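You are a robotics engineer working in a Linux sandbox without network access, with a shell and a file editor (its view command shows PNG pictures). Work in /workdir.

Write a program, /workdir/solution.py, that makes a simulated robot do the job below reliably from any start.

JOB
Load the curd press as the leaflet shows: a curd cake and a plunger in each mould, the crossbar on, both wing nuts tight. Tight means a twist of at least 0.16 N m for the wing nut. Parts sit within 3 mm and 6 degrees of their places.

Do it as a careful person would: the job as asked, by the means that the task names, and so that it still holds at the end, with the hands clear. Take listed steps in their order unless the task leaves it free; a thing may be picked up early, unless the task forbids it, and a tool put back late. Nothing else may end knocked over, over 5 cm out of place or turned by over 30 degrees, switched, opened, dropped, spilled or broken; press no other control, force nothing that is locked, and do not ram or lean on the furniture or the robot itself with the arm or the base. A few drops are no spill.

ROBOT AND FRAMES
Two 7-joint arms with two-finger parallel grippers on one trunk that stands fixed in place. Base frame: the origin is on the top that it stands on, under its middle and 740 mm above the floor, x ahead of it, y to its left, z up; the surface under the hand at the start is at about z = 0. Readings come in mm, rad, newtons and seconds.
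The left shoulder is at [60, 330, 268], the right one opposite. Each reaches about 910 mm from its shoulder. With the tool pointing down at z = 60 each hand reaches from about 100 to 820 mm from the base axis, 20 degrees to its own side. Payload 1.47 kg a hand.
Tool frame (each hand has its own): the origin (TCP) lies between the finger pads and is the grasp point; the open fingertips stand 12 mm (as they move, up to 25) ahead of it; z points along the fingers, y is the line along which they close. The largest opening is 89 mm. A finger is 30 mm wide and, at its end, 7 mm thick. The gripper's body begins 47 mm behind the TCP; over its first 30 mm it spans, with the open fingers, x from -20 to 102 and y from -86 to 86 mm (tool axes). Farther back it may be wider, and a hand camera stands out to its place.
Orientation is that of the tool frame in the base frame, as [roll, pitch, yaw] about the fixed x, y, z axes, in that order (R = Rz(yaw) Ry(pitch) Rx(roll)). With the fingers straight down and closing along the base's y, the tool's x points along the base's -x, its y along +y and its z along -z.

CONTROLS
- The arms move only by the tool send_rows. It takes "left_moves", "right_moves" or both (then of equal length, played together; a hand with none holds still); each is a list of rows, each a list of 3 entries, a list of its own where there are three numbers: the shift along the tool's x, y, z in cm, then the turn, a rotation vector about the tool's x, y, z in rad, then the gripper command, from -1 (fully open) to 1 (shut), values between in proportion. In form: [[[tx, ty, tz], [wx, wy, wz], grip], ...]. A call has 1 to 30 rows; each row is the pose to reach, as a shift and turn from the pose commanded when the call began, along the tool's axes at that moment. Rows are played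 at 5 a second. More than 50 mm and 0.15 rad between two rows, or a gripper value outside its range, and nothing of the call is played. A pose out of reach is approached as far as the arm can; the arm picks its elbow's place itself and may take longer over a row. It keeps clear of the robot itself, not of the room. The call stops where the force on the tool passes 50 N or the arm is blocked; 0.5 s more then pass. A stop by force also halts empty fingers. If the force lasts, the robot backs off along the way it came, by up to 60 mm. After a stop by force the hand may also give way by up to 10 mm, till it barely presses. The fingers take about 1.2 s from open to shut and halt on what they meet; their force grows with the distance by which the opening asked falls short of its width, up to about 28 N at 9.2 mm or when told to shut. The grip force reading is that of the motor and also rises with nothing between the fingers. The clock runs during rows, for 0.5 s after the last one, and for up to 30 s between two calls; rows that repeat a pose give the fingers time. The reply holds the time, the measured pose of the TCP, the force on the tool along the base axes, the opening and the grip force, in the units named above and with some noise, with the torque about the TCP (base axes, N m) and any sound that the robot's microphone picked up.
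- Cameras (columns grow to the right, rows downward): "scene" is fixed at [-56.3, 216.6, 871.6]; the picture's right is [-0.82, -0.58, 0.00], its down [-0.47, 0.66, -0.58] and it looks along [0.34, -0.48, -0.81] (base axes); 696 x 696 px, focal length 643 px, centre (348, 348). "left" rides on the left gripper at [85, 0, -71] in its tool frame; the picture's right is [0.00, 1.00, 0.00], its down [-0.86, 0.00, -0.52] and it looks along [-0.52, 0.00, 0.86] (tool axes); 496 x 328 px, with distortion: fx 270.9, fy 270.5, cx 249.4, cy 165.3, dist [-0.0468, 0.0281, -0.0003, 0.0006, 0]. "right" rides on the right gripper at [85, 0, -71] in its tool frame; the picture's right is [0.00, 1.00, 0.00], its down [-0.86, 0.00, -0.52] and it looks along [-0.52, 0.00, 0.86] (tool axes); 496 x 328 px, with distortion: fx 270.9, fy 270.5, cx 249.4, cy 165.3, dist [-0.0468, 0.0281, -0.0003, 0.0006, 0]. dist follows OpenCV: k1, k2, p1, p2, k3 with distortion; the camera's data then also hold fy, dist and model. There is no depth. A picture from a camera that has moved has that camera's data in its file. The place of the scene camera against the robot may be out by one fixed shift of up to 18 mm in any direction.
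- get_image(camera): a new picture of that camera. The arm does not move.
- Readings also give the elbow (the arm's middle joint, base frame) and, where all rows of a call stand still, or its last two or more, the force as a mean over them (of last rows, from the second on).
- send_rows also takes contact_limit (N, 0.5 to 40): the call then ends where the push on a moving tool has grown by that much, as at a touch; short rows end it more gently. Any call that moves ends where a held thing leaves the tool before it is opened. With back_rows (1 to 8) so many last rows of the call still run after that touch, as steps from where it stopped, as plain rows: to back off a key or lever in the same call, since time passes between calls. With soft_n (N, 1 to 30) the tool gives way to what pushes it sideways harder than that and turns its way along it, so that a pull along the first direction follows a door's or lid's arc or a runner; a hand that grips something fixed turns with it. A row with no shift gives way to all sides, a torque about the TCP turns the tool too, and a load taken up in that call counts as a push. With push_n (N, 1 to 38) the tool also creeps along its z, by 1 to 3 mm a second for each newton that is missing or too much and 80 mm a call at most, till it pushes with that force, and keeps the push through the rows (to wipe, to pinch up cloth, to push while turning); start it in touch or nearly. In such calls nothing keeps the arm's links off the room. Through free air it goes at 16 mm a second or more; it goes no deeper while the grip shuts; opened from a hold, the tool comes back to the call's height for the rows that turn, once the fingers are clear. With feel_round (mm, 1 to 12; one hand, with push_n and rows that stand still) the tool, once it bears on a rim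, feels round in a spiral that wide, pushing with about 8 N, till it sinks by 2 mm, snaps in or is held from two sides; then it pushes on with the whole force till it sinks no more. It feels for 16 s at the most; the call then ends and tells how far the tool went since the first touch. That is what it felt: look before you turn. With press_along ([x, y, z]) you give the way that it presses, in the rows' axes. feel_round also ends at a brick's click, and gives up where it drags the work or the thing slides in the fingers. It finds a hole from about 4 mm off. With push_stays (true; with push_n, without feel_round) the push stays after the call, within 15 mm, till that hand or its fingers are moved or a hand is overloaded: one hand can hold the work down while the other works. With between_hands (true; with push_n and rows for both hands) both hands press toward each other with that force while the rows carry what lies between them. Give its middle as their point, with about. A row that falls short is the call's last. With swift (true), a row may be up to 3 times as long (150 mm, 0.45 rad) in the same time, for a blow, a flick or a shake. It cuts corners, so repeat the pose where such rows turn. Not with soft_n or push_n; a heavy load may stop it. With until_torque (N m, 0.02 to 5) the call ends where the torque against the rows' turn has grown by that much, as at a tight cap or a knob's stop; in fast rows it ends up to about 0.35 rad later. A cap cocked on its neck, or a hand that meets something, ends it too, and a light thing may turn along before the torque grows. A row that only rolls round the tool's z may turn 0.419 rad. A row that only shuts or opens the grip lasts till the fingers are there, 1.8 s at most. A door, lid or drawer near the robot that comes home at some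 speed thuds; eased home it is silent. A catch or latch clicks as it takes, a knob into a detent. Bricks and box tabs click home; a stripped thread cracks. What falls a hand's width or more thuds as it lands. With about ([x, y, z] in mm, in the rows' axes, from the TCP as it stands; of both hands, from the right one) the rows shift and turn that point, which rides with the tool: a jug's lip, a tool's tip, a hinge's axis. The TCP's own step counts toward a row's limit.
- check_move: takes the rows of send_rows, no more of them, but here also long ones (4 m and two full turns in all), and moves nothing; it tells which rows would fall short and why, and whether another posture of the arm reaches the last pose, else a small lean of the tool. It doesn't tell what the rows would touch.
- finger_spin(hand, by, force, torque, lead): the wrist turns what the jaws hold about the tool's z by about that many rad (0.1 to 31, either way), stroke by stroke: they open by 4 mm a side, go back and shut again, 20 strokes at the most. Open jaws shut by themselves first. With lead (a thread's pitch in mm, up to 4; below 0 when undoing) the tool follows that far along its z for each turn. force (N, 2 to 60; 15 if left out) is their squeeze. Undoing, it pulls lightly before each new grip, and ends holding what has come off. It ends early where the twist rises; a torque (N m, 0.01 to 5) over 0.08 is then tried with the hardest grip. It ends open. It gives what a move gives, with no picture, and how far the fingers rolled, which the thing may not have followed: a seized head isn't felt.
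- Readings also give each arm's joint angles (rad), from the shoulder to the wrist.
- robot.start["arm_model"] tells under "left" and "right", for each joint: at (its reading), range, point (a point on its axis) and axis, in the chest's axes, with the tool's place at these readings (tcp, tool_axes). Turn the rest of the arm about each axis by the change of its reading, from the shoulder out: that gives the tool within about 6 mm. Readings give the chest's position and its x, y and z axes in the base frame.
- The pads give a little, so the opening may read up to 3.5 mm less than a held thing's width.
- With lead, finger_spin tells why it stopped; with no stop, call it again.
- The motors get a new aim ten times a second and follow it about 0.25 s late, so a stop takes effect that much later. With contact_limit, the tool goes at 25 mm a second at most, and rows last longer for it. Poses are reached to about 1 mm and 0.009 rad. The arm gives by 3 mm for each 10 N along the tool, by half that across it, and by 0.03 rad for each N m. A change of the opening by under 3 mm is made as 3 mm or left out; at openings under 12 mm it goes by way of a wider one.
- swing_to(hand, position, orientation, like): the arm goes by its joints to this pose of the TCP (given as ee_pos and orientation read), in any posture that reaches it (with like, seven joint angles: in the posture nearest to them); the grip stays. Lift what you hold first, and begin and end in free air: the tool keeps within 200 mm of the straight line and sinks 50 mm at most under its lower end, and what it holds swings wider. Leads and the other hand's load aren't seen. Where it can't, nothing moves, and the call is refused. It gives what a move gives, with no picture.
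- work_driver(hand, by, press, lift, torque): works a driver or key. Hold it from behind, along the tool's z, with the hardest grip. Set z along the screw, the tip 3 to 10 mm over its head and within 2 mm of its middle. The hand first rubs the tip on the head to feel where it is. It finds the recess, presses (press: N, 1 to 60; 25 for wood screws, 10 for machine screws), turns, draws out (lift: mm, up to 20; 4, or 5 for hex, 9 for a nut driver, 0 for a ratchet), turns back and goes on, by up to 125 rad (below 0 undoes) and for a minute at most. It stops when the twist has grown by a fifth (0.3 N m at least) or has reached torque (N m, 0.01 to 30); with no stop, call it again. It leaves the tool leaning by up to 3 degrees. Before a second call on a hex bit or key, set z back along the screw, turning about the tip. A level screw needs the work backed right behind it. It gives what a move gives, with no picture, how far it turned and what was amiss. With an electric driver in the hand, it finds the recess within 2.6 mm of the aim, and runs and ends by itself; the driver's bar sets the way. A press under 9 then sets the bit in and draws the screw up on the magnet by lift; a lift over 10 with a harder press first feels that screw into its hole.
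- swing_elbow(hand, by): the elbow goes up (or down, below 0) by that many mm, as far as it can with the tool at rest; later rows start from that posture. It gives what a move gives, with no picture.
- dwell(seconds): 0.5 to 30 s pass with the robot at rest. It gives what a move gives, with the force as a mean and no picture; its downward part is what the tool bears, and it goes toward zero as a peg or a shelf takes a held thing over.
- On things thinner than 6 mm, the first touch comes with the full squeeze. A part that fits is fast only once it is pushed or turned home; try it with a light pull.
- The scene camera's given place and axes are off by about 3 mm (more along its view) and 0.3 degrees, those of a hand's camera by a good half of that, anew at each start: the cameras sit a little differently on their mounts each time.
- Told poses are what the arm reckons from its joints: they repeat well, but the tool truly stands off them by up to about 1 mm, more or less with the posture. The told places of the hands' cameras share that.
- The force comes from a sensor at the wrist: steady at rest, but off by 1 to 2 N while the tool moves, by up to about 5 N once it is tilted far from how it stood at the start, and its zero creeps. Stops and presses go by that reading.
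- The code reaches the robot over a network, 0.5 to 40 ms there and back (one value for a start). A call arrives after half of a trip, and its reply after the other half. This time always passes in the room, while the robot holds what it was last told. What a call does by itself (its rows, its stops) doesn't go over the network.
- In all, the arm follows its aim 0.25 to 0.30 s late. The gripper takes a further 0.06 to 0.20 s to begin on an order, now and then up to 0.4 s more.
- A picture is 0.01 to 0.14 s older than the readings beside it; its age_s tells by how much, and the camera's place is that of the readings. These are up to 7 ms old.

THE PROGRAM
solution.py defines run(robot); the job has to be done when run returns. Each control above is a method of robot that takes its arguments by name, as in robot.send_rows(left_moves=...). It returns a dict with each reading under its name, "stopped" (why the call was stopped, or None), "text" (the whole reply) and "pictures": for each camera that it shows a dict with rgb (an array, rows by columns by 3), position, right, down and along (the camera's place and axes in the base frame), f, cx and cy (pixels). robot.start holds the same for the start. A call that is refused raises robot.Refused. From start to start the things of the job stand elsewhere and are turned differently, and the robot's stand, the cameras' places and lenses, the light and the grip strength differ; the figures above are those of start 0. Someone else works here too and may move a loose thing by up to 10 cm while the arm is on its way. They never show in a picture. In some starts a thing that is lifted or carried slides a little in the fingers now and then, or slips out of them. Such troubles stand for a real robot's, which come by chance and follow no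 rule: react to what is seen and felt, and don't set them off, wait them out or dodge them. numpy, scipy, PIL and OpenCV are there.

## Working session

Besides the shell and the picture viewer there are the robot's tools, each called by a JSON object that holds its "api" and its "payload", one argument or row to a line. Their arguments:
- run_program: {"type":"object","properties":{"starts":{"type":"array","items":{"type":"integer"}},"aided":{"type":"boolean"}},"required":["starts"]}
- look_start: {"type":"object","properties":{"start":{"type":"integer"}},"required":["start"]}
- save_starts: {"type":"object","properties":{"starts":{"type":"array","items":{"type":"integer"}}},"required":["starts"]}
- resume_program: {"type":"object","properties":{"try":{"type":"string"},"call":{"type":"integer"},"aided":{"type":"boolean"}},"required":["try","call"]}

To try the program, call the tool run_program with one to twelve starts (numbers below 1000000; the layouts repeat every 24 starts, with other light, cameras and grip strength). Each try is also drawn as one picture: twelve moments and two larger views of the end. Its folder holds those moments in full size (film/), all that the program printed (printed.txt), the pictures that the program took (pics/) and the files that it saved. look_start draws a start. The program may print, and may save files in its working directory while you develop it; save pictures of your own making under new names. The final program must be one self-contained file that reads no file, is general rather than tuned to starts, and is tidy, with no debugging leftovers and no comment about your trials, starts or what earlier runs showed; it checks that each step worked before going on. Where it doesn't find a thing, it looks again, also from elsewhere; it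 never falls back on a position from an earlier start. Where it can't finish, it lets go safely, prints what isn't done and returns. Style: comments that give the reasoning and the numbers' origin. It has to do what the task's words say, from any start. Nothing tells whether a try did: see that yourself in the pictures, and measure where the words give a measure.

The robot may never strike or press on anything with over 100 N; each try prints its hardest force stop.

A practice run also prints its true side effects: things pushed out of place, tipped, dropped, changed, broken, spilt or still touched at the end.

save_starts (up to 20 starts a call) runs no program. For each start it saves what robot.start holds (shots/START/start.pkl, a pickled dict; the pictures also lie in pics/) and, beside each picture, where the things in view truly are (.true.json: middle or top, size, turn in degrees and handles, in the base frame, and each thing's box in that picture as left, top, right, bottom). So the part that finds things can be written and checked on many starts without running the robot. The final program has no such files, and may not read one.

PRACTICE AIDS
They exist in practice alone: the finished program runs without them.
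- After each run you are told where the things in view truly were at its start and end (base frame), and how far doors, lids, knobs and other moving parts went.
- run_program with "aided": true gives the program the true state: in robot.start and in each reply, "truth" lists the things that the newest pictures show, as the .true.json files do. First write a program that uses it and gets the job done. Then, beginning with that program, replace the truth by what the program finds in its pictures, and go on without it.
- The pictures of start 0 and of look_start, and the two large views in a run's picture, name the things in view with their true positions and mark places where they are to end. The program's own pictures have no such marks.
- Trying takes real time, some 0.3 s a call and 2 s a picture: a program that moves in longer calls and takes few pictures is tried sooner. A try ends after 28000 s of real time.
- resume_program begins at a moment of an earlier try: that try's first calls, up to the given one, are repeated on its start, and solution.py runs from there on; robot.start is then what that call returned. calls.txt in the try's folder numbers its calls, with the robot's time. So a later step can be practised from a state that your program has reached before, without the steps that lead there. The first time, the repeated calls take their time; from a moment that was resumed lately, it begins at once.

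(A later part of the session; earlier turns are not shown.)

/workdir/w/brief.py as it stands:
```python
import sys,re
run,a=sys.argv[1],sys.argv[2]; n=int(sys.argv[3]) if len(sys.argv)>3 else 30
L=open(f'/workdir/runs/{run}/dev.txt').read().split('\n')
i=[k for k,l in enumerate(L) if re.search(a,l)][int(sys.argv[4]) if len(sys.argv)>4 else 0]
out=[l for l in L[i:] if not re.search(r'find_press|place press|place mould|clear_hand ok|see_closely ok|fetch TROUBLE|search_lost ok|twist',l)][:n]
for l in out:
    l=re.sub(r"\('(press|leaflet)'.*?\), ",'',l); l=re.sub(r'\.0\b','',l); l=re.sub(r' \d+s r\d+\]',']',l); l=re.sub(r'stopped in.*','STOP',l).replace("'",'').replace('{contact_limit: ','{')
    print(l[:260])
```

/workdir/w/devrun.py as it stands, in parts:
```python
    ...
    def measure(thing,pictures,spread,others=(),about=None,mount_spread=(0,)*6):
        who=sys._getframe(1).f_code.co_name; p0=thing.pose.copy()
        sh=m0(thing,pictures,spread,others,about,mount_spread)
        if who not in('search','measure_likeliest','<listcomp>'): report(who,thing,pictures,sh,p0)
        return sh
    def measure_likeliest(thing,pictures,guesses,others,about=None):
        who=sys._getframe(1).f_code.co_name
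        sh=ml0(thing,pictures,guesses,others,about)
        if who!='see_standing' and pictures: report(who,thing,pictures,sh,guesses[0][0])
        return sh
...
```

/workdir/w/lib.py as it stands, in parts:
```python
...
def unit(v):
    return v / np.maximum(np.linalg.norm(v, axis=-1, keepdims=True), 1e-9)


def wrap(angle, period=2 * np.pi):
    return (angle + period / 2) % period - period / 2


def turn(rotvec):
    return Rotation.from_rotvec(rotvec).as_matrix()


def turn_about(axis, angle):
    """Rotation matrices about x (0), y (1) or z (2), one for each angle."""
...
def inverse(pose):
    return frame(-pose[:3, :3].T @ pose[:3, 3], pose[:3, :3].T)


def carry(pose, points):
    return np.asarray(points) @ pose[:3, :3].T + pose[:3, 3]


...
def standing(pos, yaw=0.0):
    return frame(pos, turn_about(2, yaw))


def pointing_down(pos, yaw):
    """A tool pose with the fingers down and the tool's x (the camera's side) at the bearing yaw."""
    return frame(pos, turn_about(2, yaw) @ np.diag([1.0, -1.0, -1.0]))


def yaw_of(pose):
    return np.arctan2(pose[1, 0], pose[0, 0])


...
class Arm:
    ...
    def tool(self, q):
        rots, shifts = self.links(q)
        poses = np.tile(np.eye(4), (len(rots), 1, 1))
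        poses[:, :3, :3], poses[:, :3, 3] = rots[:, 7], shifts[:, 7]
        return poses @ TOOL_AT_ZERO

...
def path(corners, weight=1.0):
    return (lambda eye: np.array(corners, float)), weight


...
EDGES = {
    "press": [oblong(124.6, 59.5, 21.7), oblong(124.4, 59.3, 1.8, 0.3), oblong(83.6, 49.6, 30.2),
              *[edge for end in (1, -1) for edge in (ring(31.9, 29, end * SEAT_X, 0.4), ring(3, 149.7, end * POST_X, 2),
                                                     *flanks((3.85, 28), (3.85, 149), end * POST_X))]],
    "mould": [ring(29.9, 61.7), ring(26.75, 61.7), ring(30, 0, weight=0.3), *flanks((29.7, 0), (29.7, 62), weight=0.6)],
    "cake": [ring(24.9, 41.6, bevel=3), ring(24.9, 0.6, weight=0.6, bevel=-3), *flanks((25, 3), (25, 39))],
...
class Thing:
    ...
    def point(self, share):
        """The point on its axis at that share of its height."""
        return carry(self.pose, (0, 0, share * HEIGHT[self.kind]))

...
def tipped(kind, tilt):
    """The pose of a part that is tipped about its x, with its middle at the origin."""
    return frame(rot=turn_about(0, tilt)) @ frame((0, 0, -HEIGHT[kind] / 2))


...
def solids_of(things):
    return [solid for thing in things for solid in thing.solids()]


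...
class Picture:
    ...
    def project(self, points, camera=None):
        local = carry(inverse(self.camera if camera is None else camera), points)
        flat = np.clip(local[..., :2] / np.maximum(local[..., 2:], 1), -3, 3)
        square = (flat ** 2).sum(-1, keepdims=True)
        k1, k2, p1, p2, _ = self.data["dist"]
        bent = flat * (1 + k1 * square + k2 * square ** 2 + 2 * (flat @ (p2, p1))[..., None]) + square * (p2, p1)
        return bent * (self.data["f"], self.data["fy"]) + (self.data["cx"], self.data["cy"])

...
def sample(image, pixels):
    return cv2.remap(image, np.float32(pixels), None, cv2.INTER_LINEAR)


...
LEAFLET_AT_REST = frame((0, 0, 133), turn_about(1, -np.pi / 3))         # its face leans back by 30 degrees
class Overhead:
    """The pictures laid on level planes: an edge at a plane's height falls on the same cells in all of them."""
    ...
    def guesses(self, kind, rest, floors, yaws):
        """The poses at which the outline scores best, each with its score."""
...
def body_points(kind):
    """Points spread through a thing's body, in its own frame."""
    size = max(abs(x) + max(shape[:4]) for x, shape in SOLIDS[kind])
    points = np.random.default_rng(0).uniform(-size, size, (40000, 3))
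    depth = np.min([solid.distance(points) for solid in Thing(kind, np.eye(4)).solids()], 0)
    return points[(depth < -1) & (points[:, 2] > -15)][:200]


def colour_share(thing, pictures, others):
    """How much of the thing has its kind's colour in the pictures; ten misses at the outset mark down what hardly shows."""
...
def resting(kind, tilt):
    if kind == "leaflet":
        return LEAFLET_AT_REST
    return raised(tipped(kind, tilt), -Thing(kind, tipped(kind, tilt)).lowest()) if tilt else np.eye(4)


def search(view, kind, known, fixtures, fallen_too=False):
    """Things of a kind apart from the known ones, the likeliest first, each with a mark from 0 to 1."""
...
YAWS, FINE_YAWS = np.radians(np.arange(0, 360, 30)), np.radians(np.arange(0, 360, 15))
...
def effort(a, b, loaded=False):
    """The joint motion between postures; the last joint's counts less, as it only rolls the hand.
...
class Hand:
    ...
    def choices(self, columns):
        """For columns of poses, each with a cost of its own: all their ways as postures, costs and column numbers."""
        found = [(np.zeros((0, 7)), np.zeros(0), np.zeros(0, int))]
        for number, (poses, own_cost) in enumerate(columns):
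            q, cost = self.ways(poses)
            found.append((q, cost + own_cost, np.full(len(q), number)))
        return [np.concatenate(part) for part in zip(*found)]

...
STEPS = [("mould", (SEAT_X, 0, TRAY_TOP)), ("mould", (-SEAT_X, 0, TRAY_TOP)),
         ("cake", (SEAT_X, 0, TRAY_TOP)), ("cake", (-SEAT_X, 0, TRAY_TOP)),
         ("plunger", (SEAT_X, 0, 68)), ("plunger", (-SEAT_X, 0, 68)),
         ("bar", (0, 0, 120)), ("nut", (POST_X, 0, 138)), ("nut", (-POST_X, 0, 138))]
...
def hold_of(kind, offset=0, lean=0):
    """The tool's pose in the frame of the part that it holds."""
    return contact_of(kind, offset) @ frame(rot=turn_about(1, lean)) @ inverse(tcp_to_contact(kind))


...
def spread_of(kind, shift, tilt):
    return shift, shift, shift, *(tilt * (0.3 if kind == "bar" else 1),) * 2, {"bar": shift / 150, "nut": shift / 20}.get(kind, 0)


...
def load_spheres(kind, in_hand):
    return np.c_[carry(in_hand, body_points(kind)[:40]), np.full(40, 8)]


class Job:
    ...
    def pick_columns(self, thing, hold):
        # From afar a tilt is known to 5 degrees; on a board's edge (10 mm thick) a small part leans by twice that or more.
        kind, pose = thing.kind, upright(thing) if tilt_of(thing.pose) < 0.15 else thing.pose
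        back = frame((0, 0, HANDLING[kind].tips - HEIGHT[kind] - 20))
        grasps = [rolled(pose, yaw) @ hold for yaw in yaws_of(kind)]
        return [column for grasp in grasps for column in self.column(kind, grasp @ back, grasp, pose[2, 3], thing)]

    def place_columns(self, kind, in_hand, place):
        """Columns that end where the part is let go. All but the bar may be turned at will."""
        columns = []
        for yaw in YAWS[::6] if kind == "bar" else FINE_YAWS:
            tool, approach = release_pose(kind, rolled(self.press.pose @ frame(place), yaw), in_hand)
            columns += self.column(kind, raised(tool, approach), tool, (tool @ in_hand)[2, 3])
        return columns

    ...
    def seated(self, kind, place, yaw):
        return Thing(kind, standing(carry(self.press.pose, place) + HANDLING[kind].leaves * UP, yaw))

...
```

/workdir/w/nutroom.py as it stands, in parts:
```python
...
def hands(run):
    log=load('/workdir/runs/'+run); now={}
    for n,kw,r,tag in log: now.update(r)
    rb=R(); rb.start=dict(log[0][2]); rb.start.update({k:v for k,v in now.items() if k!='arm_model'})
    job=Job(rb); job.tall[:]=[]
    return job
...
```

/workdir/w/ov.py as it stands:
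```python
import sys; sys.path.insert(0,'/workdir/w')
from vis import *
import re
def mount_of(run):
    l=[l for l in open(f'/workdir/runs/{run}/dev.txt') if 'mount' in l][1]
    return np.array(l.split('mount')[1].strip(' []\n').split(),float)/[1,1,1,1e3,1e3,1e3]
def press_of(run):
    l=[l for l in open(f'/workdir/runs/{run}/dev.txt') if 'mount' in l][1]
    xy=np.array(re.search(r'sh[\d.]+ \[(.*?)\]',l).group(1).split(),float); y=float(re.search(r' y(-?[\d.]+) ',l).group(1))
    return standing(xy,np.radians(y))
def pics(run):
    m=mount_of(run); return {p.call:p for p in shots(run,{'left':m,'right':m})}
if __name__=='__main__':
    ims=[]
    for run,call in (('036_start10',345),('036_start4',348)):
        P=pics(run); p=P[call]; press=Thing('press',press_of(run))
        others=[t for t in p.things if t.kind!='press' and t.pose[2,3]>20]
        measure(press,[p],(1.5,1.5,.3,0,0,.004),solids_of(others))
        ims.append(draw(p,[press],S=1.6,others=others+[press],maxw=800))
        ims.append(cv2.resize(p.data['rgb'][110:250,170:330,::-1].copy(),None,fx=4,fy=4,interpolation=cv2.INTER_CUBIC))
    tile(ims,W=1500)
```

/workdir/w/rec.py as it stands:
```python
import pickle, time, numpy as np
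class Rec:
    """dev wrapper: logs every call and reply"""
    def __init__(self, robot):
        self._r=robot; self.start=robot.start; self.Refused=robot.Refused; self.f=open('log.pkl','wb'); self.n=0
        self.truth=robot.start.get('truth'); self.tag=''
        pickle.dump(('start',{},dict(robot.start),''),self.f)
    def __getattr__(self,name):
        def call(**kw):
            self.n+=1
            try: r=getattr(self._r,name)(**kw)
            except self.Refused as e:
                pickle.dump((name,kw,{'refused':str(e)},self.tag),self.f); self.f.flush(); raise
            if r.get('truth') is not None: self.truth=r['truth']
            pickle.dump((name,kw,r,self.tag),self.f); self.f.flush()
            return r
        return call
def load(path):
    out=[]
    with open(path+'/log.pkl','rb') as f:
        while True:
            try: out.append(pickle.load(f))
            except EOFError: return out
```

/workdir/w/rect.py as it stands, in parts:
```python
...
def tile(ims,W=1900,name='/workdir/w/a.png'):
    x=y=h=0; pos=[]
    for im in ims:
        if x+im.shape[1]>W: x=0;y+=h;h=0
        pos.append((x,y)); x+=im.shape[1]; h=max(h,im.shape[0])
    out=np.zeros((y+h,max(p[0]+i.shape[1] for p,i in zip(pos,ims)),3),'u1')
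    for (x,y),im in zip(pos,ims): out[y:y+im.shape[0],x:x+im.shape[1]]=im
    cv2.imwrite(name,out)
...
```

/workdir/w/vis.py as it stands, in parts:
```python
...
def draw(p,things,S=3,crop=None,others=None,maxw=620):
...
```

View /workdir/w/a.png

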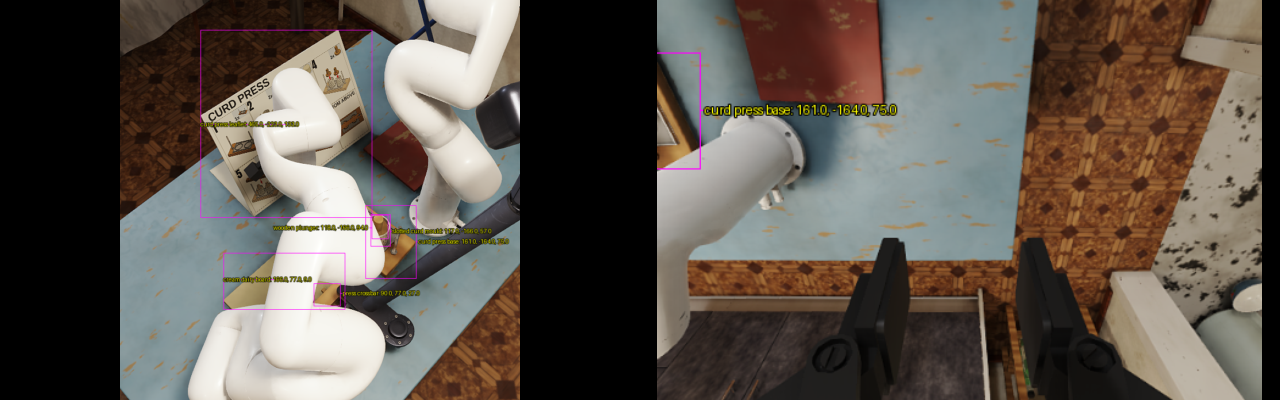

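```bash
cd /workdir/w && sed -n 1,22p nutroom.py; cat > bar16.py <<'EOF'
from nutroom import *
job=hands('044_start16'); job.press=Thing('press',standing((161,-164,0),np.radians(3))); job.placed=[job.seated(k,p,0) for k,p in STEPS[:6]]
bar=Thing('bar',standing((90,77,18),-np.pi/2)); job.loose=[bar,Thing('nut',standing((146,125,10),.05)),Thing('nut',standing((143,52,10),-.12))]
job.leaflet=[Thing('leaflet',standing((449,-222,0),np.radians(-4))@LEAFLET_AT_REST)]; job.tall[:]=solids_of(job.leaflet)
R,Lh=job.hand,job.hand.other
for h in (R,Lh):
  o=h.other; place=o.arm.shoulder+(110,np.copysign(310,o.arm.shoulder[1]),150); q,c,_=o.choices([([pointing_down(place,y)],0) for y in YAWS[::3]]); o.readings[o.side+'_joint angles']=q[c.argmin()]
  job.hand=h
  for off in (0,30,50,70,90):
    hold=hold_of('bar',off); h.load=load_spheres('bar',inverse(hold))
    pc=job.place_columns('bar',inverse(hold),(0,0,120)); cols=job.pick_columns(bar,hold)
    there,ct,nt=h.choices(pc); here,c,n=h.choices(cols); h.load=h.load[:0]; here0,c0,n0=h.choices(cols)
    print(h.side,off,'place',[(round(np.degrees(yaw_of(p[-1]))),int((nt==i).sum())) for i,(p,_) in enumerate(pc)],'pick',[(round(np.degrees(yaw_of(p[-1]))),p[-1][:2,3].round().tolist(),int((n==i).sum()),int((n0==i).sum())) for i,(p,_) in enumerate(cols)],'pairs',np.isfinite(effort(here[:,None],there,True)).sum())
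EOF
python3 bar16.py
```

```text
import sys; sys.path.insert(0,'/workdir/w')
from lib import *
from rec import load
np.set_printoptions(precision=2,suppress=True,linewidth=200)
class R: 
    Refused=Exception
def hands(run):
    log=load('/workdir/runs/'+run); now={}
    for n,kw,r,tag in log: now.update(r)
    rb=R(); rb.start=dict(log[0][2]); rb.start.update({k:v for k,v in now.items() if k!='arm_model'})
    job=Job(rb); job.tall[:]=[]
    return job
if __name__=='__main__':
  for run,side,post in (('036_start6','right',(198,-361)),('036_start9','right',(197,-343)),('036_start10','right',(214,-347)),('036_start8','right',(208,-347)),('036_start3','left',(113,200))):
    job=hands(run); hand=job.hand if side=='right' else job.hand.other; arm=hand.arm
    away=np.arctan2(post[1]-arm.shoulder[1],post[0]-arm.shoulder[0]); print(run,'dist',np.hypot(*(post-arm.shoulder[:2])))
    for d in range(-120,121,20):
        low=pointing_down((*post,167),away+np.radians(d)); q=arm.postures(low,0.05); q=q[arm.stop_gap(q)>0.04]
        if not len(q): print(d,'none'); continue
        sp=arm.spheres(q); L=arm.link
        g=np.array([gap_between(sp[:,L==7],sp[:,L<=2]),gap_between(sp[:,L==6],sp[:,L<=2]),gap_between(sp[:,L==4],sp[:,L==0]),gap_between(sp[:,L==7],sp[:,L==3]),gap_between(sp[:,L>=3],MAST)])
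        s=hand.slack(q,False); i=s.argmax()
right 0 place [(3, 34), (-177, 34)] pick [(-90, [90.0, 77.0], 25, 25), (90, [90.0, 77.0], 34, 34)] pairs 2181
right 30 place [(3, 24), (-177, 40)] pick [] pairs 0
right 50 place [(3, 17), (-177, 51)] pick [] pairs 0
right 70 place [(3, 16), (-177, 55)] pick [(-90, [90.0, 147.0], 7, 7)] pairs 133
right 90 place [(3, 1), (-177, 55)] pick [(-90, [90.0, 167.0], 8, 8)] pairs 160
left 0 place [(3, 0), (-177, 0)] pick [(-90, [90.0, 77.0], 32, 32), (90, [90.0, 77.0], 25, 25)] pairs 0
left 30 place [(3, 0), (-177, 0)] pick [] pairs 0
left 50 place [(3, 0), (-177, 0)] pick [] pairs 0
left 70 place [(3, 0), (-177, 0)] pick [(-90, [90.0, 147.0], 10, 10)] pairs 0
left 90 place [(3, 0), (-177, 0)] pick [(-90, [90.0, 167.0], 15, 15)] pairs 0
```

```bash
cd /workdir && cat w/raw.py | head -20; python3 w/raw.py 044_start4 498 502 | cut -c1-260; python3 - <<'EOF'
import sys; sys.path.insert(0,'w')
from rec import load
import numpy as np
from scipy.spatial.transform import Rotation as R
L=load('runs/044_start4'); r=L[501][2]; print(r['stopped']); print(np.round(R.from_euler('xyz',r['right_orientation']).as_matrix(),2)); print(r['text'][:900])
EOF
ls runs/044_start4/film
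```

```text
import sys; sys.path.insert(0,'/workdir/w')
from rec import load
import numpy as np
run,a,b=sys.argv[1],int(sys.argv[2]),int(sys.argv[3]); side=sys.argv[4] if len(sys.argv)>4 else 'right'
for i,(n,kw,r,tag) in enumerate(load('/workdir/runs/'+run)):
    if a<=i<=b:
        if 'refused' in r: print(i,n,'REFUSED',r['refused'][:150]); continue
        if n in('get_image',): print(i,n,[(t['name'].split()[-1],t['centre'],t['yaw'],t['tilt']) for t in (r.get('truth') or []) if t['name'].split()[-1] in (sys.argv[5].split(',') if len(sys.argv)>5 else ('base','nut'))]); continue
        o=r.get(side+'_orientation'); rows=kw.get(side+'_moves')
        print(i,n[:5],len(rows) if rows else '',r.get(side+'_ee_pos'),o and round(np.degrees(o[2]),1),'w',r.get(side+'_gripper_width'),'F',r.get(side+'_contact_force'),'M',r.get(side+'_moment'),(r.get('stopped') or '')[:70])
498 swing  [345.5, -349.5, 433.9] -153.7 w 42.1 F [-0.4, 1.2, -0.5] M [-0.03, -0.06, -0.1] 
499 swing  [246.7, -549.3, 216.0] -164.4 w 42.1 F [0.1, 0.5, -0.2] M [-0.04, 0.02, 0.0] 
500 send_ 6 [247.6, -549.3, 96.2] -164.2 w 42.1 F [0.1, 0.8, 0.0] M [-0.09, 0.03, -0.03] 
501 send_ 19 [246.5, -549.2, 59.1] -164.2 w 44.9 F [-0.3, 0.6, -0.8] M [-0.04, -0.05, -0.02] stopped in row 15 (right hand): the force on the tool changed by as mu
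502 send_ 1 [246.9, -549.1, 59.1] -163.9 w 44.5 F [-0.3, 0.6, -0.5] M [-0.06, -0.05, -0.02] 
stopped in row 15 (right hand): the force on the tool changed by as much as was asked; the commanded pose now lies on the row's line, as far along as the tool got
[[-0.82 -0.27  0.51]
 [-0.23  0.96  0.15]
 [-0.53  0.   -0.85]]
clock: 737.6
left_ee_pos: [169.5, 640.4, 418.0]
left_orientation: [-3.141, 0.004, -1.571]
left_contact_force: [0.4, -0.4, -0.3]
left_moment: [0.07, 0.05, -0.01]
left_gripper_width: 88.9
left_finger_force: 0.0
left_joint angles: [-0.129, -0.675, -0.665, 1.902, -0.408, 1.782, -2.339]
left_elbow: [-94.0, 342.9, 523.0]
right_ee_pos: [246.5, -549.2, 59.1]
right_orientation: [3.138, 0.555, -2.866]
right_contact_force: [-0.3, 0.6, -0.8]
right_moment: [-0.04, -0.05, -0.02]
right_gripper_width: 44.9
right_finger_force: 0.1
right_joint angles: [0.778, -0.471, -2.15, 2.47, -2.798, -0.497, -2.0]
right_elbow: [-22.0, -473.0, 515.9]
right joints allow a turn about the tool's z of: [5.585, -1.222]
chest position: [0.0, -0.2, 268.0]
chest axes: [[1.0, 0.0, 0.0], [0.0, 1.0, 0.0], [0.0, 0.0, 1.0]]
stopped in row 15 (right hand): the force on the tool changed by as much as was asked; the commanded pose now
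00_0s.png
01_34s.png
02_79s.png
03_115s.png
04_165s.png
05_232s.png
06_342s.png
07_469s.png
08_647s.png
09_777s.png
10_908s.png
11_1044s.png
```

```bash
cd /workdir && python3 w/brief.py 044_start19 "DROPPED nut" 16 | cut -c1-170; echo; python3 w/brief.py 044_start7 "DROPPED nut" 24| cut -c1-170; echo;  python3 w/brief.py 044_start2 "DROPPED nut" 22| cut -c1-170
```

```text
[636] DROPPED nut share 0 [202.1  94.9 215.8]
[636] fetch ok None
[638] put TROUBLE the nut slipped out
[659] search_lost nut n4 sh0.11 [320.6 -216.6 145.9] d[2.4 0.1 0.6] t0.2 y51.4 | err[103.6 -298.6 138.4] t97 y-145
[725] survey [(nut, [274, 97, 9], 1), (mould, [261, -213, 26], 0), (mould, [175, -207, 26], 0), (cake, [261, -213, 26], 0), (cake, [175, -207, 26], 0), (plunger, [261, -2
[742] closely nut n4 sh0.56 [273.5 96.8  9.1] d[-0.2 -0.2 0. ] t0.6 y-8.7 | err[-0.5 -1.1 -1.4] t0 y-9
[742] stand_up ok None
[742] plan (nut, (100, 0, 138)) right [273.5  96.8   9.1] hold [ 0.  0. 30.] yaw 81 [-0.6 -0.4  1.6  2.   0.5  1.2 -0.7]
[747] standing nut n1 sh0.61 [273.6 96.7  8.1] d[0. 0. -0.] t0 y-9.1 | err[-0.4 -1.3 -2.4] t0 y-9
[750] standing nut n1 sh0.58 [273.8 97.  9.8] d[0. -0. -0.] t0 y-9.6 | err[-0.2 -1. -0.7] t0 y-9
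[752] line {5} short 0 [273.7  96.9  40.1] goal [273.8  97.   39.8] F [ 0.5  0.6 -0.3] 
[755] fetch ok None
[757] held nut n1 sh0.60 [273.8 96.4 184.5] d[-0.3 -0.2 -0.1] t0.1 y170.6 | err[-0.2 -0.6 -0. ] t0 y-9 w42 inhand[-0.1 -0.3 30.5]
[761] held nut n1 sh0.69 [318.8 -217.  185.1] d[0.6 -0.8 0. ] t0.1 y116.9 | err[-0.2 -1. -0.4] t0 y-64 w42 inhand[0.  0.7 30.5]
[764] held nut n1 sh0.67 [318.3 -216.2 159.8] d[-0.1 0.1 -0. ] t0.1 y116.7 | err[-0.7 -1.2 -0.7] t0 y-64 w42 inhand[-0.  0.5 30.5]
[766] line {3} short 7.1 [ 319.8 -220.5  179.8] goal [ 319.8 -220.7  172.7] F [0.2 0.4 0.2] STOP

[665] DROPPED nut share 0.76 [265.1 273.7 215.7]
[665] fetch ok None
[667] put TROUBLE the nut slipped out
[687] search_lost nut n4 sh0.15 [283.8 204.8 142.2] d[4.4 0.9 -3.1] t1.2 y175.1 | err[24.6 -2.2 115.7] t133 y89
[742] survey [(nut, [219, 390, 9], 1), (mould, [227, 181, 26], 0), (mould, [148, 147, 26], 0), (cake, [227, 181, 26], 0), (cake, [148, 147, 26], 0), (plunger, [227, 181, 
[759] closely nut n4 sh0.73 [219.2 389.6  9.6] d[0.3 -0.6 0.1] t0.7 y90.3 | err[1. -0.3 -0.9] t0 y-89
[759] stand_up ok None
[759] plan (nut, (100, 0, 138)) left [219.2 389.6   9.6] hold [ 0.  0. 30.] yaw 0 [ 0.8 -0.8 -0.7  2.6  2.7 -1.2 -2.7]
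[765] standing nut n1 sh0.77 [218.9 389.9  9.2] d[-0. -0. -0.] t0 y90.6 | err[0.9 -0.1 -1.3] t0 y-89
[768] standing nut n1 sh0.66 [219.1 389.4 10.4] d[-0. -0.1 -0. ] t0 y90.8 | err[1.1 -0.6 -0.1] t0 y-89
[770] line {5} short 0 [219.  389.7  40.6] goal [219.1 389.4  40.4] F [ 0.8  0.1 -0.9] 
[773] fetch ok None
[775] held nut n1 sh0.58 [219.4 389.2 185. ] d[0.3 -0. -0. ] t0 y91.1 | err[0.4 0.2 0.5] t0 y-89 w41.6 inhand[0.4 0. 30.4]
[778] held nut n1 sh0.61 [280.2 204. 185.2] d[-0.2 0. -0. ] t0.1 y67.9 | err[1.2 -0.  0.7] t0 y-112 w41.6 inhand[0.2 0.1 30.4]
[781] held nut n1 sh0.69 [279.6 203.7 159.5] d[0.1 -0.2 -0. ] t0.1 y67.9 | err[0.6 -0.3 -0. ] t0 y-112 w41.6 inhand[0.3 0.2 30.4]
[783] line {3} short 8.1 [277.4 199.2 180.4] goal [277.3 199.4 172.3] F [ 0.7  0.3 -0.4] STOP
[786] line {3} short 0 [279.7 203.6 176. ] goal [279.2 204.  175.4] F [ 0.3 -0.1 -0.8] 
[791] check nut n1 sh0.74 [279.4 203.7 145.2] d[-0. -0.3 -0.1] t0.8 y67.7 | err[0.4 -0.4 -0.3] t0 y-112
[791] put ok None
[797] nut nut n1 sh0.68 [279.7 203.9 145.2] d[-0.  0.  3.4] t0 y67.7 | err[0.7 -0.1 -0.3] t0 y-112
[802] line {5} short 0 [280.1 203.7 166.9] goal [279.7 203.8 166.9] F [ 0.7  0.3 -1.1] 
[811] line {5} short 0 [279.3 203.9 166.7] goal [279.8 203.8 166.9] F [ 0.7  0.1 -1.1] 
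[820] line {5} short 0 [279.9 204.  166.8] goal [279.8 203.8 166.9] F [ 0.9  0.  -1. ] 
[829] line {5} short 0 [279.2 204.  166.4] goal [279.4 203.7 166.9] F [ 0.7  0.  -1.1] 

[576] DROPPED nut share 0 [257.8  69.2 215.3]
[576] fetch ok None
[578] put TROUBLE the nut slipped out
[599] search_lost nut n4 sh0.10 [266.1 -350.7 147. ] d[3.2 -1.  1.7] t1.4 y-71.3
[629] survey [(nut, [225, 7, 10], 1), (nut, [273, 24, 31], 175), (mould, [250, -294, 26], 0), (mould, [230, -210, 26], 0), (cake, [250, -294, 26], 0), (cake, [230, -210, 
[646] closely nut n4 sh0.67 [224.1  6.4  9.4] d[-0.6 -0.3 -0.2] t0.5 y12.3
[646] stand_up ok None
[663] closely nut n4 sh0.74 [272.6 23.9 30.3] d[-1.6 -0.1 20.7] t179.8 y-62.1
[670] line {5} short 0 [272.5  23.4  36.5] goal [272.5  23.8  36.1] F [-0.4 -2.4  2.4] 
[679] line {3} short 27.9 [299.  -21.2  34.3] goal [299.1 -21.    6.4] F [-0.5 -1.6 -0.1] STOP
[679] put_back ok None
[699] closely nut n4 sh0.29 [298.5 -15.4 23. ] d[8.5 -9.8 -1.2] t125.6 y-135.3
[699] stand_up ok None
[699] plan (nut, (100, 0, 138)) right [224.1   6.4   9.4] hold [ 0.  0. 30.] yaw -78 [-0.  -0.6  1.   2.4  0.5  1.2  2. ]
[704] standing nut n1 sh0.73 [223.8  7.3  8.5] d[-0. 0. -0.] t0 y12.6
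[707] standing nut n1 sh0.72 [224.  7.  9.5] d[0. -0. 0.] t0 y12.9
[709] line {5} short 0 [224.2   6.5  39.6] goal [224.    7.   39.6] F [-0.6  0.   0.3] 
[712] fetch ok None
[714] held nut n1 sh0.68 [223.8  7.4 185. ] d[0.3 0.6 0. ] t0.2 y12.6 w41.6 inhand[-0.9 -0.5 30.2]
[718] held nut n1 sh0.72 [262. -348.4 185.4] d[-0.9 0.3 -0. ] t0.2 y-46.1 w41.6 inhand[-0.5 0.4 30.3]
[721] held nut n1 sh0.69 [263.3 -350.2 160.7] d[0. 0.3 0. ] t0.2 y-46.2 w41.6 inhand[-0.6 0.6 30.2]
[723] line {3} short 5.8 [ 259.8 -348.   178.9] goal [ 259.2 -348.   173.2] F [-0.6  0.2  0.6] STOP
```

```bash
cd /workdir && for s in 19 7 2; do echo == $s; grep -A400 "tighten ok" runs/044_start$s/dev.txt | grep -E "survey|closely nut|TROUBLE|put_back|DROPPED" | grep -v "fetch TR" | sed -E "s/\('(press|leaflet|mould|cake|plunger|bar)'[^)]*\),? ?//g; s/\.0\b//g; s/ [0-9]+s r[0-9]+\]/]/" | cut -c1-150 | head -14; done
```

```text
== 19
[904] plan TROUBLE no nut is in reach
[919] survey [('nut', [127, -74, 20], 110), ('nut', [318, -218, 139], 0)]
[936] closely nut n4 sh0.26 [123.2 -68.3  3.4] d[-13.5  5.6 -2.8] t91.8 y94.9 | err[-83.3 -149.4 -15. ] t97 y-145
[936] plan TROUBLE no nut is in reach
[950] survey [('nut', [320, 76, 18], 100), ('nut', [318, -218, 139], 0)]
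[967] closely nut n4 sh0.28 [321.5 73.4  3. ] d[11.6 -2. -3.2] t92.3 y-90 | err[94.  -8.7 -15.4] t97 y-145
[967] plan TROUBLE no nut is in reach
[1019] survey [('nut', [323, 34, 8], 102), ('nut', [318, -218, 139], 0)]
[1036] closely nut n4 sh0.32 [323.1 34.8 -0.2] d[10.3 1.1 4.6] t92.3 y-88.1 | err[95.6 -47.6 -18.7] t97 y-145
[1036] plan TROUBLE no nut is in reach
[1085] survey [('nut', [119, 319, 41], 177), ('nut', [318, -218, 139], 0)]
[1085] plan TROUBLE no nut is in reach
[1099] survey [('nut', [45, -265, 28], 86), ('nut', [318, -218, 139], 0)]
[1104] call TROUBLE swing_to was refused (it found no way there; nothing moved)
== 7
[925] plan TROUBLE no nut is in reach
[944] survey [('nut', [134, 405, 9], 109), ('nut', [280, 204, 139], 0)]
[954] closely nut n2 sh0.36 [132. 408.6  4.9] d[-11.7  3.9  9.5] t108.7 y93.1 | err[-117.1 201.1 -35.5] t133 y89
[954] plan TROUBLE no nut is in reach
[971] survey [('nut', [126, -316, 41], 179), ('nut', [280, 204, 139], 0)]
[978] closely nut n1 sh0.63 [120.1 -317.4  32.2] d[-6.2 -1.3 12.3] t106.7 y97.7 | err[-149. -520. -118.8] t0 y-107
== 2
[865] plan TROUBLE no nut is in reach
[880] survey [('nut', [299, -15, 10], 0), ('nut', [262, -351, 138], 0)]
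[896] closely nut n4 sh0.64 [298.4 -14.7  9.6] d[-0.3 -0. -0.3] t0.8 y25.6 | err[0.3 2.3 -0.9] t0 y-154
[914] DROPPED nut share 0 [298.9 -15.3 214.5]
[916] put TROUBLE the nut slipped out
[966] survey [('nut', [256, -38, 30], 179), ('nut', [262, -351, 138], 0)]
[982] closely nut n4 sh0.77 [255.8 -38.2 30.2] d[-0.2 -0.3 20.7] t178.7 y34.5 | err[-0.  2.9 -1.3] t180 y35
[1000] put_back ok None
[1020] closely nut n4 sh0.63 [305.5 -23.4  9.3] d[ 6.7 -8.7 -14.6] t1.4 y-137.4 | err[0.2 2.5 -1.2] t0 y-137
```

```bash
cd /workdir && cat w/pic.py | head -20; python3 - <<'EOF'
import sys; sys.path.insert(0,'w')
from rec import load
L=load('runs/044_start19')
print([(i,tag) for i,(n,kw,r,tag) in enumerate(L) if n=='get_image' and 636<i<730])
EOF
cat w/vis.py | head -60
```

```text
import sys; sys.path.insert(0,'/workdir/w')
from rec import load
from rect import tile
import cv2,numpy as np
# pic.py run calls [scale] [x0,x1,y0,y1]
L=load('/workdir/runs/'+sys.argv[1]); S=float(sys.argv[3]) if len(sys.argv)>3 else 1
c=[int(v) for v in sys.argv[4].split(',')] if len(sys.argv)>4 else (0,496,0,328); ims=[]
for i in map(int,sys.argv[2].split(',')):
    while L[i][0]!='get_image': i-=1
    im=cv2.resize(list(L[i][2]['pictures'].values())[0]['rgb'][c[2]:c[3],c[0]:c[1],::-1].copy(),None,fx=S,fy=S,interpolation=cv2.INTER_CUBIC)
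    cv2.putText(im,f'{i} {L[i][3]}',(3,14),0,.5,(0,255,255),1); ims.append(im)
tile(ims,W=1600)
[(638, 'put nut'), (645, 'search_lost nut'), (651, 'search_lost nut'), (655, 'search_lost nut'), (659, 'search_lost nut'), (663, 'search_lost nut'), (667, 'search_lost nut'), (673, 'search_lost nut'), (677, 'search_lost nut'), (681, 'survey'), (684, 'survey'), (687, 'survey'), (690, 'survey'), (694, 'survey'), (697, 'survey'), (700, 'survey'), (705, 'survey'), (710, 'survey'), (714, 'survey'), (717, 'survey'), (720, 'survey'), (725, 'survey'), (728, 'see_closely')]
import sys; sys.path.insert(0,'/workdir/w')
from lib import *
from rec import load
from rect import tile
np.set_printoptions(precision=2,suppress=True,linewidth=200)
KIND={'base':'press','mould':'mould','cake':'cake','plunger':'plunger','crossbar':'bar','nut':'nut'}
class S: pass
def shots(path,mounts=None):
    out=[]; now={}; mounts=mounts or {s:np.zeros(6) for s in ('left','right')}; arms=None; known=[]
    for i,(n,kw,r,tag) in enumerate(load('/workdir/runs/'+path)):
        now.update({k:v for k,v in r.items()})
        if arms is None: arms={s:Arm(s,now) for s in ('left','right')}
        if n=='get_image' and kw['camera']!='scene':
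            s=kw['camera']; tool=frame(now[s+'_ee_pos'],Rotation.from_euler('xyz',now[s+'_orientation']).as_matrix())
            sp=np.vstack([arms[a].spheres(now[a+'_joint angles'])[0][arms[a].link<(7 if a==s else 8)] for a in ('left','right')])
            p=Picture(r['pictures'][s],mounts[s],tool,now[s+'_gripper_width'],sp); p.side=s; p.call=i; p.tag=tag; p.q=np.array(now[s+'_joint angles']); p.width=now[s+'_gripper_width']
            p.truth=r.get('truth') or []; p.things=[]
            for t in p.truth:
                k=KIND.get(t['name'].split()[-1])
                if k:
                    th=Thing(k,standing(t['centre'][:2]+[t['centre'][2]-HEIGHT.get(k,150)/2 if t['tilt'] else t['foot_top_z'][0]],np.radians(t['yaw']))); th.ttilt=t['tilt']; p.things.append(th)
            out.append(p)
    return out
def draw(p,things,S=3,crop=None,others=None,maxw=620):
    im=cv2.resize(p.data['rgb'][...,::-1].copy(),None,fx=S,fy=S,interpolation=cv2.INTER_CUBIC); allp=[]
    for t in things:
        tr=Trace(t,p,solids_of([o for o in (others or things) if o is not t]),1)
        if not len(tr.points): continue
        off,trust=tr.match(np.zeros(len(tr.points)),0.8); allp.append(tr.pixels)
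        for px,w in zip(tr.pixels,trust): cv2.circle(im,tuple(np.int32(((px+.5)*S-.5)*16)),16,(0,255,0) if w>.5 else (0,0,255),-1,cv2.LINE_AA,4)
    if crop and allp:
        a=np.vstack(allp); lo=np.maximum(a.min(0)-crop,0)*S; hi=(a.max(0)+crop)*S; im=im[int(lo[1]):int(hi[1]),int(lo[0]):int(hi[0])]
    if im.shape[1]>maxw: im=cv2.resize(im,None,fx=maxw/im.shape[1],fy=maxw/im.shape[1],interpolation=cv2.INTER_AREA)
    return im
```

```bash
cd /workdir && python3 w/pic.py 044_start19 663,667,673,677 1.3
```

```text
(no output)
```

View /workdir/w/a.png

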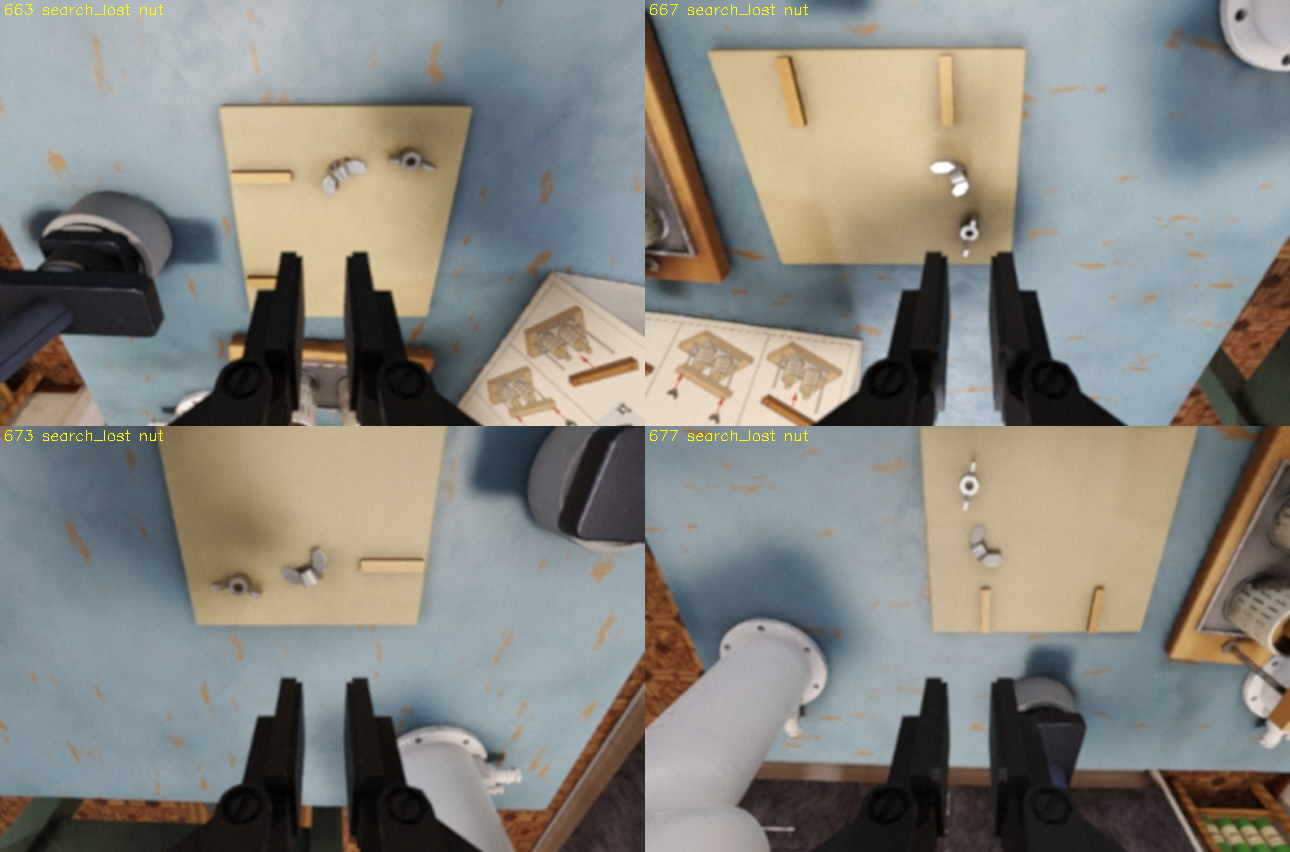

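```bash
cd /workdir/w && cat > ln.py <<'EOF'
from ov import *
import time
run='044_start19'; P=pics(run); close=[P[c] for c in (663,667,673,677)]; A=[p for c,p in P.items() if 636<c<700 and c!=638]
known=[Thing('press',press_of(run))]; known+=[Thing(k,standing(carry(known[0].pose,p),yaw_of(known[0].pose))) for k,p in STEPS[:7]]
kind='nut'; mid=np.array([217,82,18.]); th=Thing(kind,None)
g=[(standing(mid,y)@tipped(kind,t),spread_of(kind,4,.15),0) for t in (1.7,) for y in YAWS]
print('close',measure_likeliest(th,close,g,[]),th.point(.5),np.degrees(th.tilt),np.degrees(yaw_of(th.pose)),'colour',colour_share(th,close,[]))
t2=Thing(kind,th.pose); print('all',measure(t2,A,SEARCH_SPREAD['fallen']),colour_share(t2,A,[]))
for p in close:
    pts=carry(th.pose,body_points(kind)); c=sample(p.colour,p.project(pts)[None])[0]+4; print(np.percentile(np.log(c[:,0]/c[:,2]),[10,50,90]))
for name,pp in (('all',A),('close',close)):
    view=Overhead(pp); G=view.guesses(kind,resting(kind,1.7),(0,10,20),np.linspace(-np.pi,np.pi,32,endpoint=False))
    print(name,[(i,round(float(s),2),Thing(kind,p).point(.5).round().tolist(),round(np.degrees(yaw_of(p)))) for i,(s,p) in enumerate(G) if np.linalg.norm(Thing(kind,p).point(.5)-mid)<25],G[0][0],G[7][0],len(G))
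    print([(round(m,2),t.point(.5).round().tolist(),round(np.degrees(t.tilt))) for m,t in search(view,kind,known,ROBOT_FEET,True)[:5]])
tile([draw(p,[th],S=6,crop=10) for p in close],W=1500)
EOF
python3 ln.py
```

```text
close 0.3753043267854323 [216.97  81.61  18.7 ] 101.73349895388532 34.47737168425537 colour 0.9845573677692885
all 0.3490512455224215 0.9776690950571013
[0.05 0.15 0.35]
[0.02 0.1  0.28]
[0.05 0.09 0.18]
[0.03 0.1  0.17]
all [(1, 0.42, [216.0, 82.0, 18.0], 34), (121, 0.22, [218.0, 64.0, 18.0], 157)] 0.42014286 0.34214285 150
[(np.float64(0.53), [274.0, 97.0, 20.0], 1), (np.float64(0.26), [217.0, 82.0, 18.0], 103), (np.float64(0.25), [407.0, -382.0, 35.0], 104), (np.float64(0.24), [580.0, 514.0, 8.0], 105), (np.float64(0.23), [405.0, -397.0, 34.0], 105)]
close [(0, 0.46, [216.0, 82.0, 18.0], 34), (148, 0.21, [218.0, 64.0, 18.0], 157)] 0.46014285 0.333 150
[(np.float64(0.54), [274.0, 97.0, 20.0], 0), (np.float64(0.4), [612.0, 468.0, 26.0], 125), (np.float64(0.37), [531.0, -280.0, 21.0], 160), (np.float64(0.35), [516.0, -262.0, 32.0], 162), (np.float64(0.32), [550.0, -290.0, 12.0], 163)]
```

View /workdir/w/a.png

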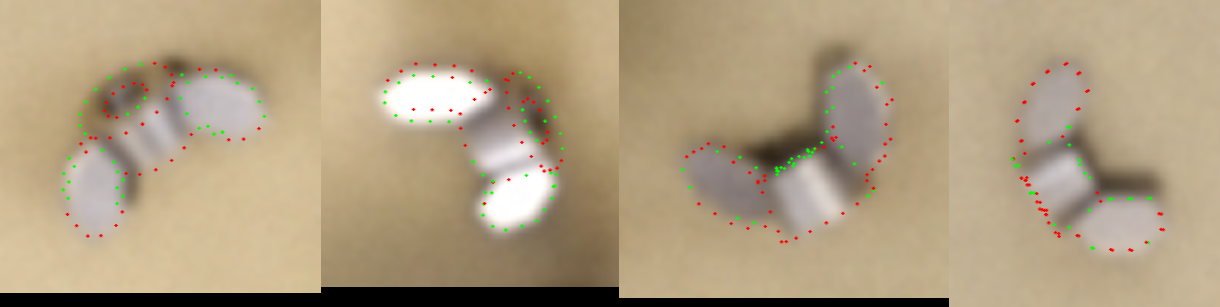

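```bash
cd /workdir/w && cat > wing.py <<'EOF'
from ov import *
import lib,glob,pickle
from scipy.optimize import minimize
cases=[]
for run in ['044_start19']+sorted(r.split('/')[-1] for r in glob.glob('/workdir/runs/041_*')):
    try: P=pics(run)
    except Exception as e: print(run,e); continue
    if run.startswith('044'): groups=[([P[c] for c in (663,667,673,677)],np.array([217,82,18.]),97)]
    else:
        if run[-2:] in('18','19'): continue
        C=[p for p in P.values() if p.tag=='close']; T={}
        for p in P.values():
            if p.tag in('close','after'):
                for t in p.truth:
                    if t['name'].endswith('nut') and 60<t['tilt']<150 and not any(np.linalg.norm(np.subtract(t['centre'],c))<8 for c in T): T[tuple(t['centre'])]=t['tilt']
        groups=[([p for p in C if np.linalg.norm(p.tool[:2,3]-c[:2])<45],np.array(c),t) for c,t in T.items()]
    for pp,mid,tl in groups:
        if len(pp)<2: continue
        th=Thing('nut',None); sh=measure_likeliest(th,pp,[(standing(mid,y)@tipped('nut',np.radians(tl)),spread_of('nut',4,.15),0) for y in YAWS],[])
        print(run,mid,tl,len(pp),round(sh,2)); cases.append((th.pose,pp))
    del P
base=lib.EDGES['nut'][:-4]
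def setw(v):
    a=np.linspace(0,2*np.pi,25); c,s=np.cos(v[4]),np.sin(v[4]); u,w=v[2]*np.cos(a),v[3]*np.sin(a)
    W=np.c_[v[0]+s*u+c*w,0*a,v[1]+c*u-s*w]
    lib.EDGES['nut']=base+[path(W*(e,1,1)+(0,f,0),.5) for e in(1,-1) for f in (v[5],-v[5])]
def f(v):
    setw(v); return -np.mean([measure(Thing('nut',pose),pp,(.5,.5,.5,.03,.03,0)) for pose,pp in cases])
v0=np.array([14.5,12,9.5,5.8,.45,1.6]); print(f(v0))
r=minimize(f,v0,method='Nelder-Mead',options=dict(maxfev=160,initial_simplex=np.vstack([v0,v0+np.diag([.7,.7,.7,.7,.12,-.4])]))); print(r.x,r.fun)
setw(r.x); print([round(measure(Thing('nut',pose),pp,(.5,.5,.5,.03,.03,0)),2) for pose,pp in cases])
tile([draw(p,[Thing('nut',pose)],S=6,crop=8) for pose,pp in cases[:3] for p in pp],W=1500)
EOF
python3 wing.py
```

```text
044_start19 [217.  82.  18.] 97 4 0.38
041_start0 [254. 127.  18.] 97 4 0.45
041_start12 [195.  39.  17.] 122 4 0.45
041_start3 [234. 519.  18.] 97 4 0.56
041_start5 [352.  -7.  18.] 97 4 0.43
-0.45132741345534233
[14.04 12.43  9.04  5.54  0.45  0.33] -0.5044422660396848
[np.float64(0.46), np.float64(0.47), np.float64(0.52), np.float64(0.61), np.float64(0.47)]
```

```bash
cd /workdir/w && cat > wing2.py <<'EOF'
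exec(open('wing.py').read().split("base=lib")[0].replace("print(run,mid,tl,len(pp),round(sh,2)); ",""))
st=[]
for s in (3,6,8,12,21,23):
    run=f'042_start{s}'; P=pics(run); n=0
    for p in P.values():
        if p.tag in('fetch nut','put nut','tighten'):
            N=[t for t in p.things if t.kind=='nut' and np.linalg.norm((t.pose-p.tool)[:2,3])<15]
            if N: st.append((N[0].pose,p,solids_of([t for t in p.things if t.kind=='bar'])))
    del P
print(len(st))
old=list(lib.EDGES['nut']); base=old[:-4]
def egg(centre,axes,weight):
    def corners(eye):
        view=unit(np.linalg.solve(axes,eye-centre)); return centre+(turn(np.outer(np.linspace(0,2*np.pi,25),view))@unit(np.cross(view,(1,2,3))))@axes.T
    return corners,weight
def ev(name):
    a=[measure(Thing('nut',pose),pp,(.5,.5,.5,.03,.03,0)) for pose,pp in cases]; E=[]
    for pose,p,o in st:
        th=Thing('nut',pose@standing((1,-1,0),.08)); sh=measure(th,[p],(2,2,.5,0,0,.2),o); E.append([sh,*(th.pose-pose)[:2,3],np.degrees(wrap(yaw_of(th.pose)-yaw_of(pose)))])
    E=np.array(E); print(name,'lying',np.round(a,2),'standing sh',E[:,0].mean().round(3),E[:,0].min().round(2),'sd',E[:,1:].std(0))
ev('old')
for v in ([14.2,12.4,9.1,5.7,.45,1.6],[14.2,12.4,9.1,5.7,.45,2.0],[14.2,12.4,9.1,5.7,.45,2.4],[14.5,12.4,9.2,5.7,.5,2.0]):
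    lib.EDGES['nut']=base+[egg((e*v[0],0,v[1]),turn_about(1,e*v[4])*(v[3],v[5],v[2]),.7) for e in (1,-1)]; ev(v)
EOF
python3 wing2.py
```

```text
100
old lying [0.41 0.43 0.45 0.54 0.41] standing sh 0.657 0.41 sd [0.6  0.79 0.61]
[14.2, 12.4, 9.1, 5.7, 0.45, 1.6] lying [0.44 0.46 0.48 0.57 0.43] standing sh 0.636 0.44 sd [0.6  0.79 5.59]
[14.2, 12.4, 9.1, 5.7, 0.45, 2.0] lying [0.43 0.46 0.48 0.57 0.43] standing sh 0.636 0.45 sd [0.6  0.8  4.94]
[14.2, 12.4, 9.1, 5.7, 0.45, 2.4] lying [0.43 0.46 0.48 0.57 0.43] standing sh 0.636 0.48 sd [0.6  0.8  4.31]
[14.5, 12.4, 9.2, 5.7, 0.5, 2.0] lying [0.43 0.45 0.47 0.57 0.41] standing sh 0.634 0.46 sd [0.61 0.79 5.56]
```

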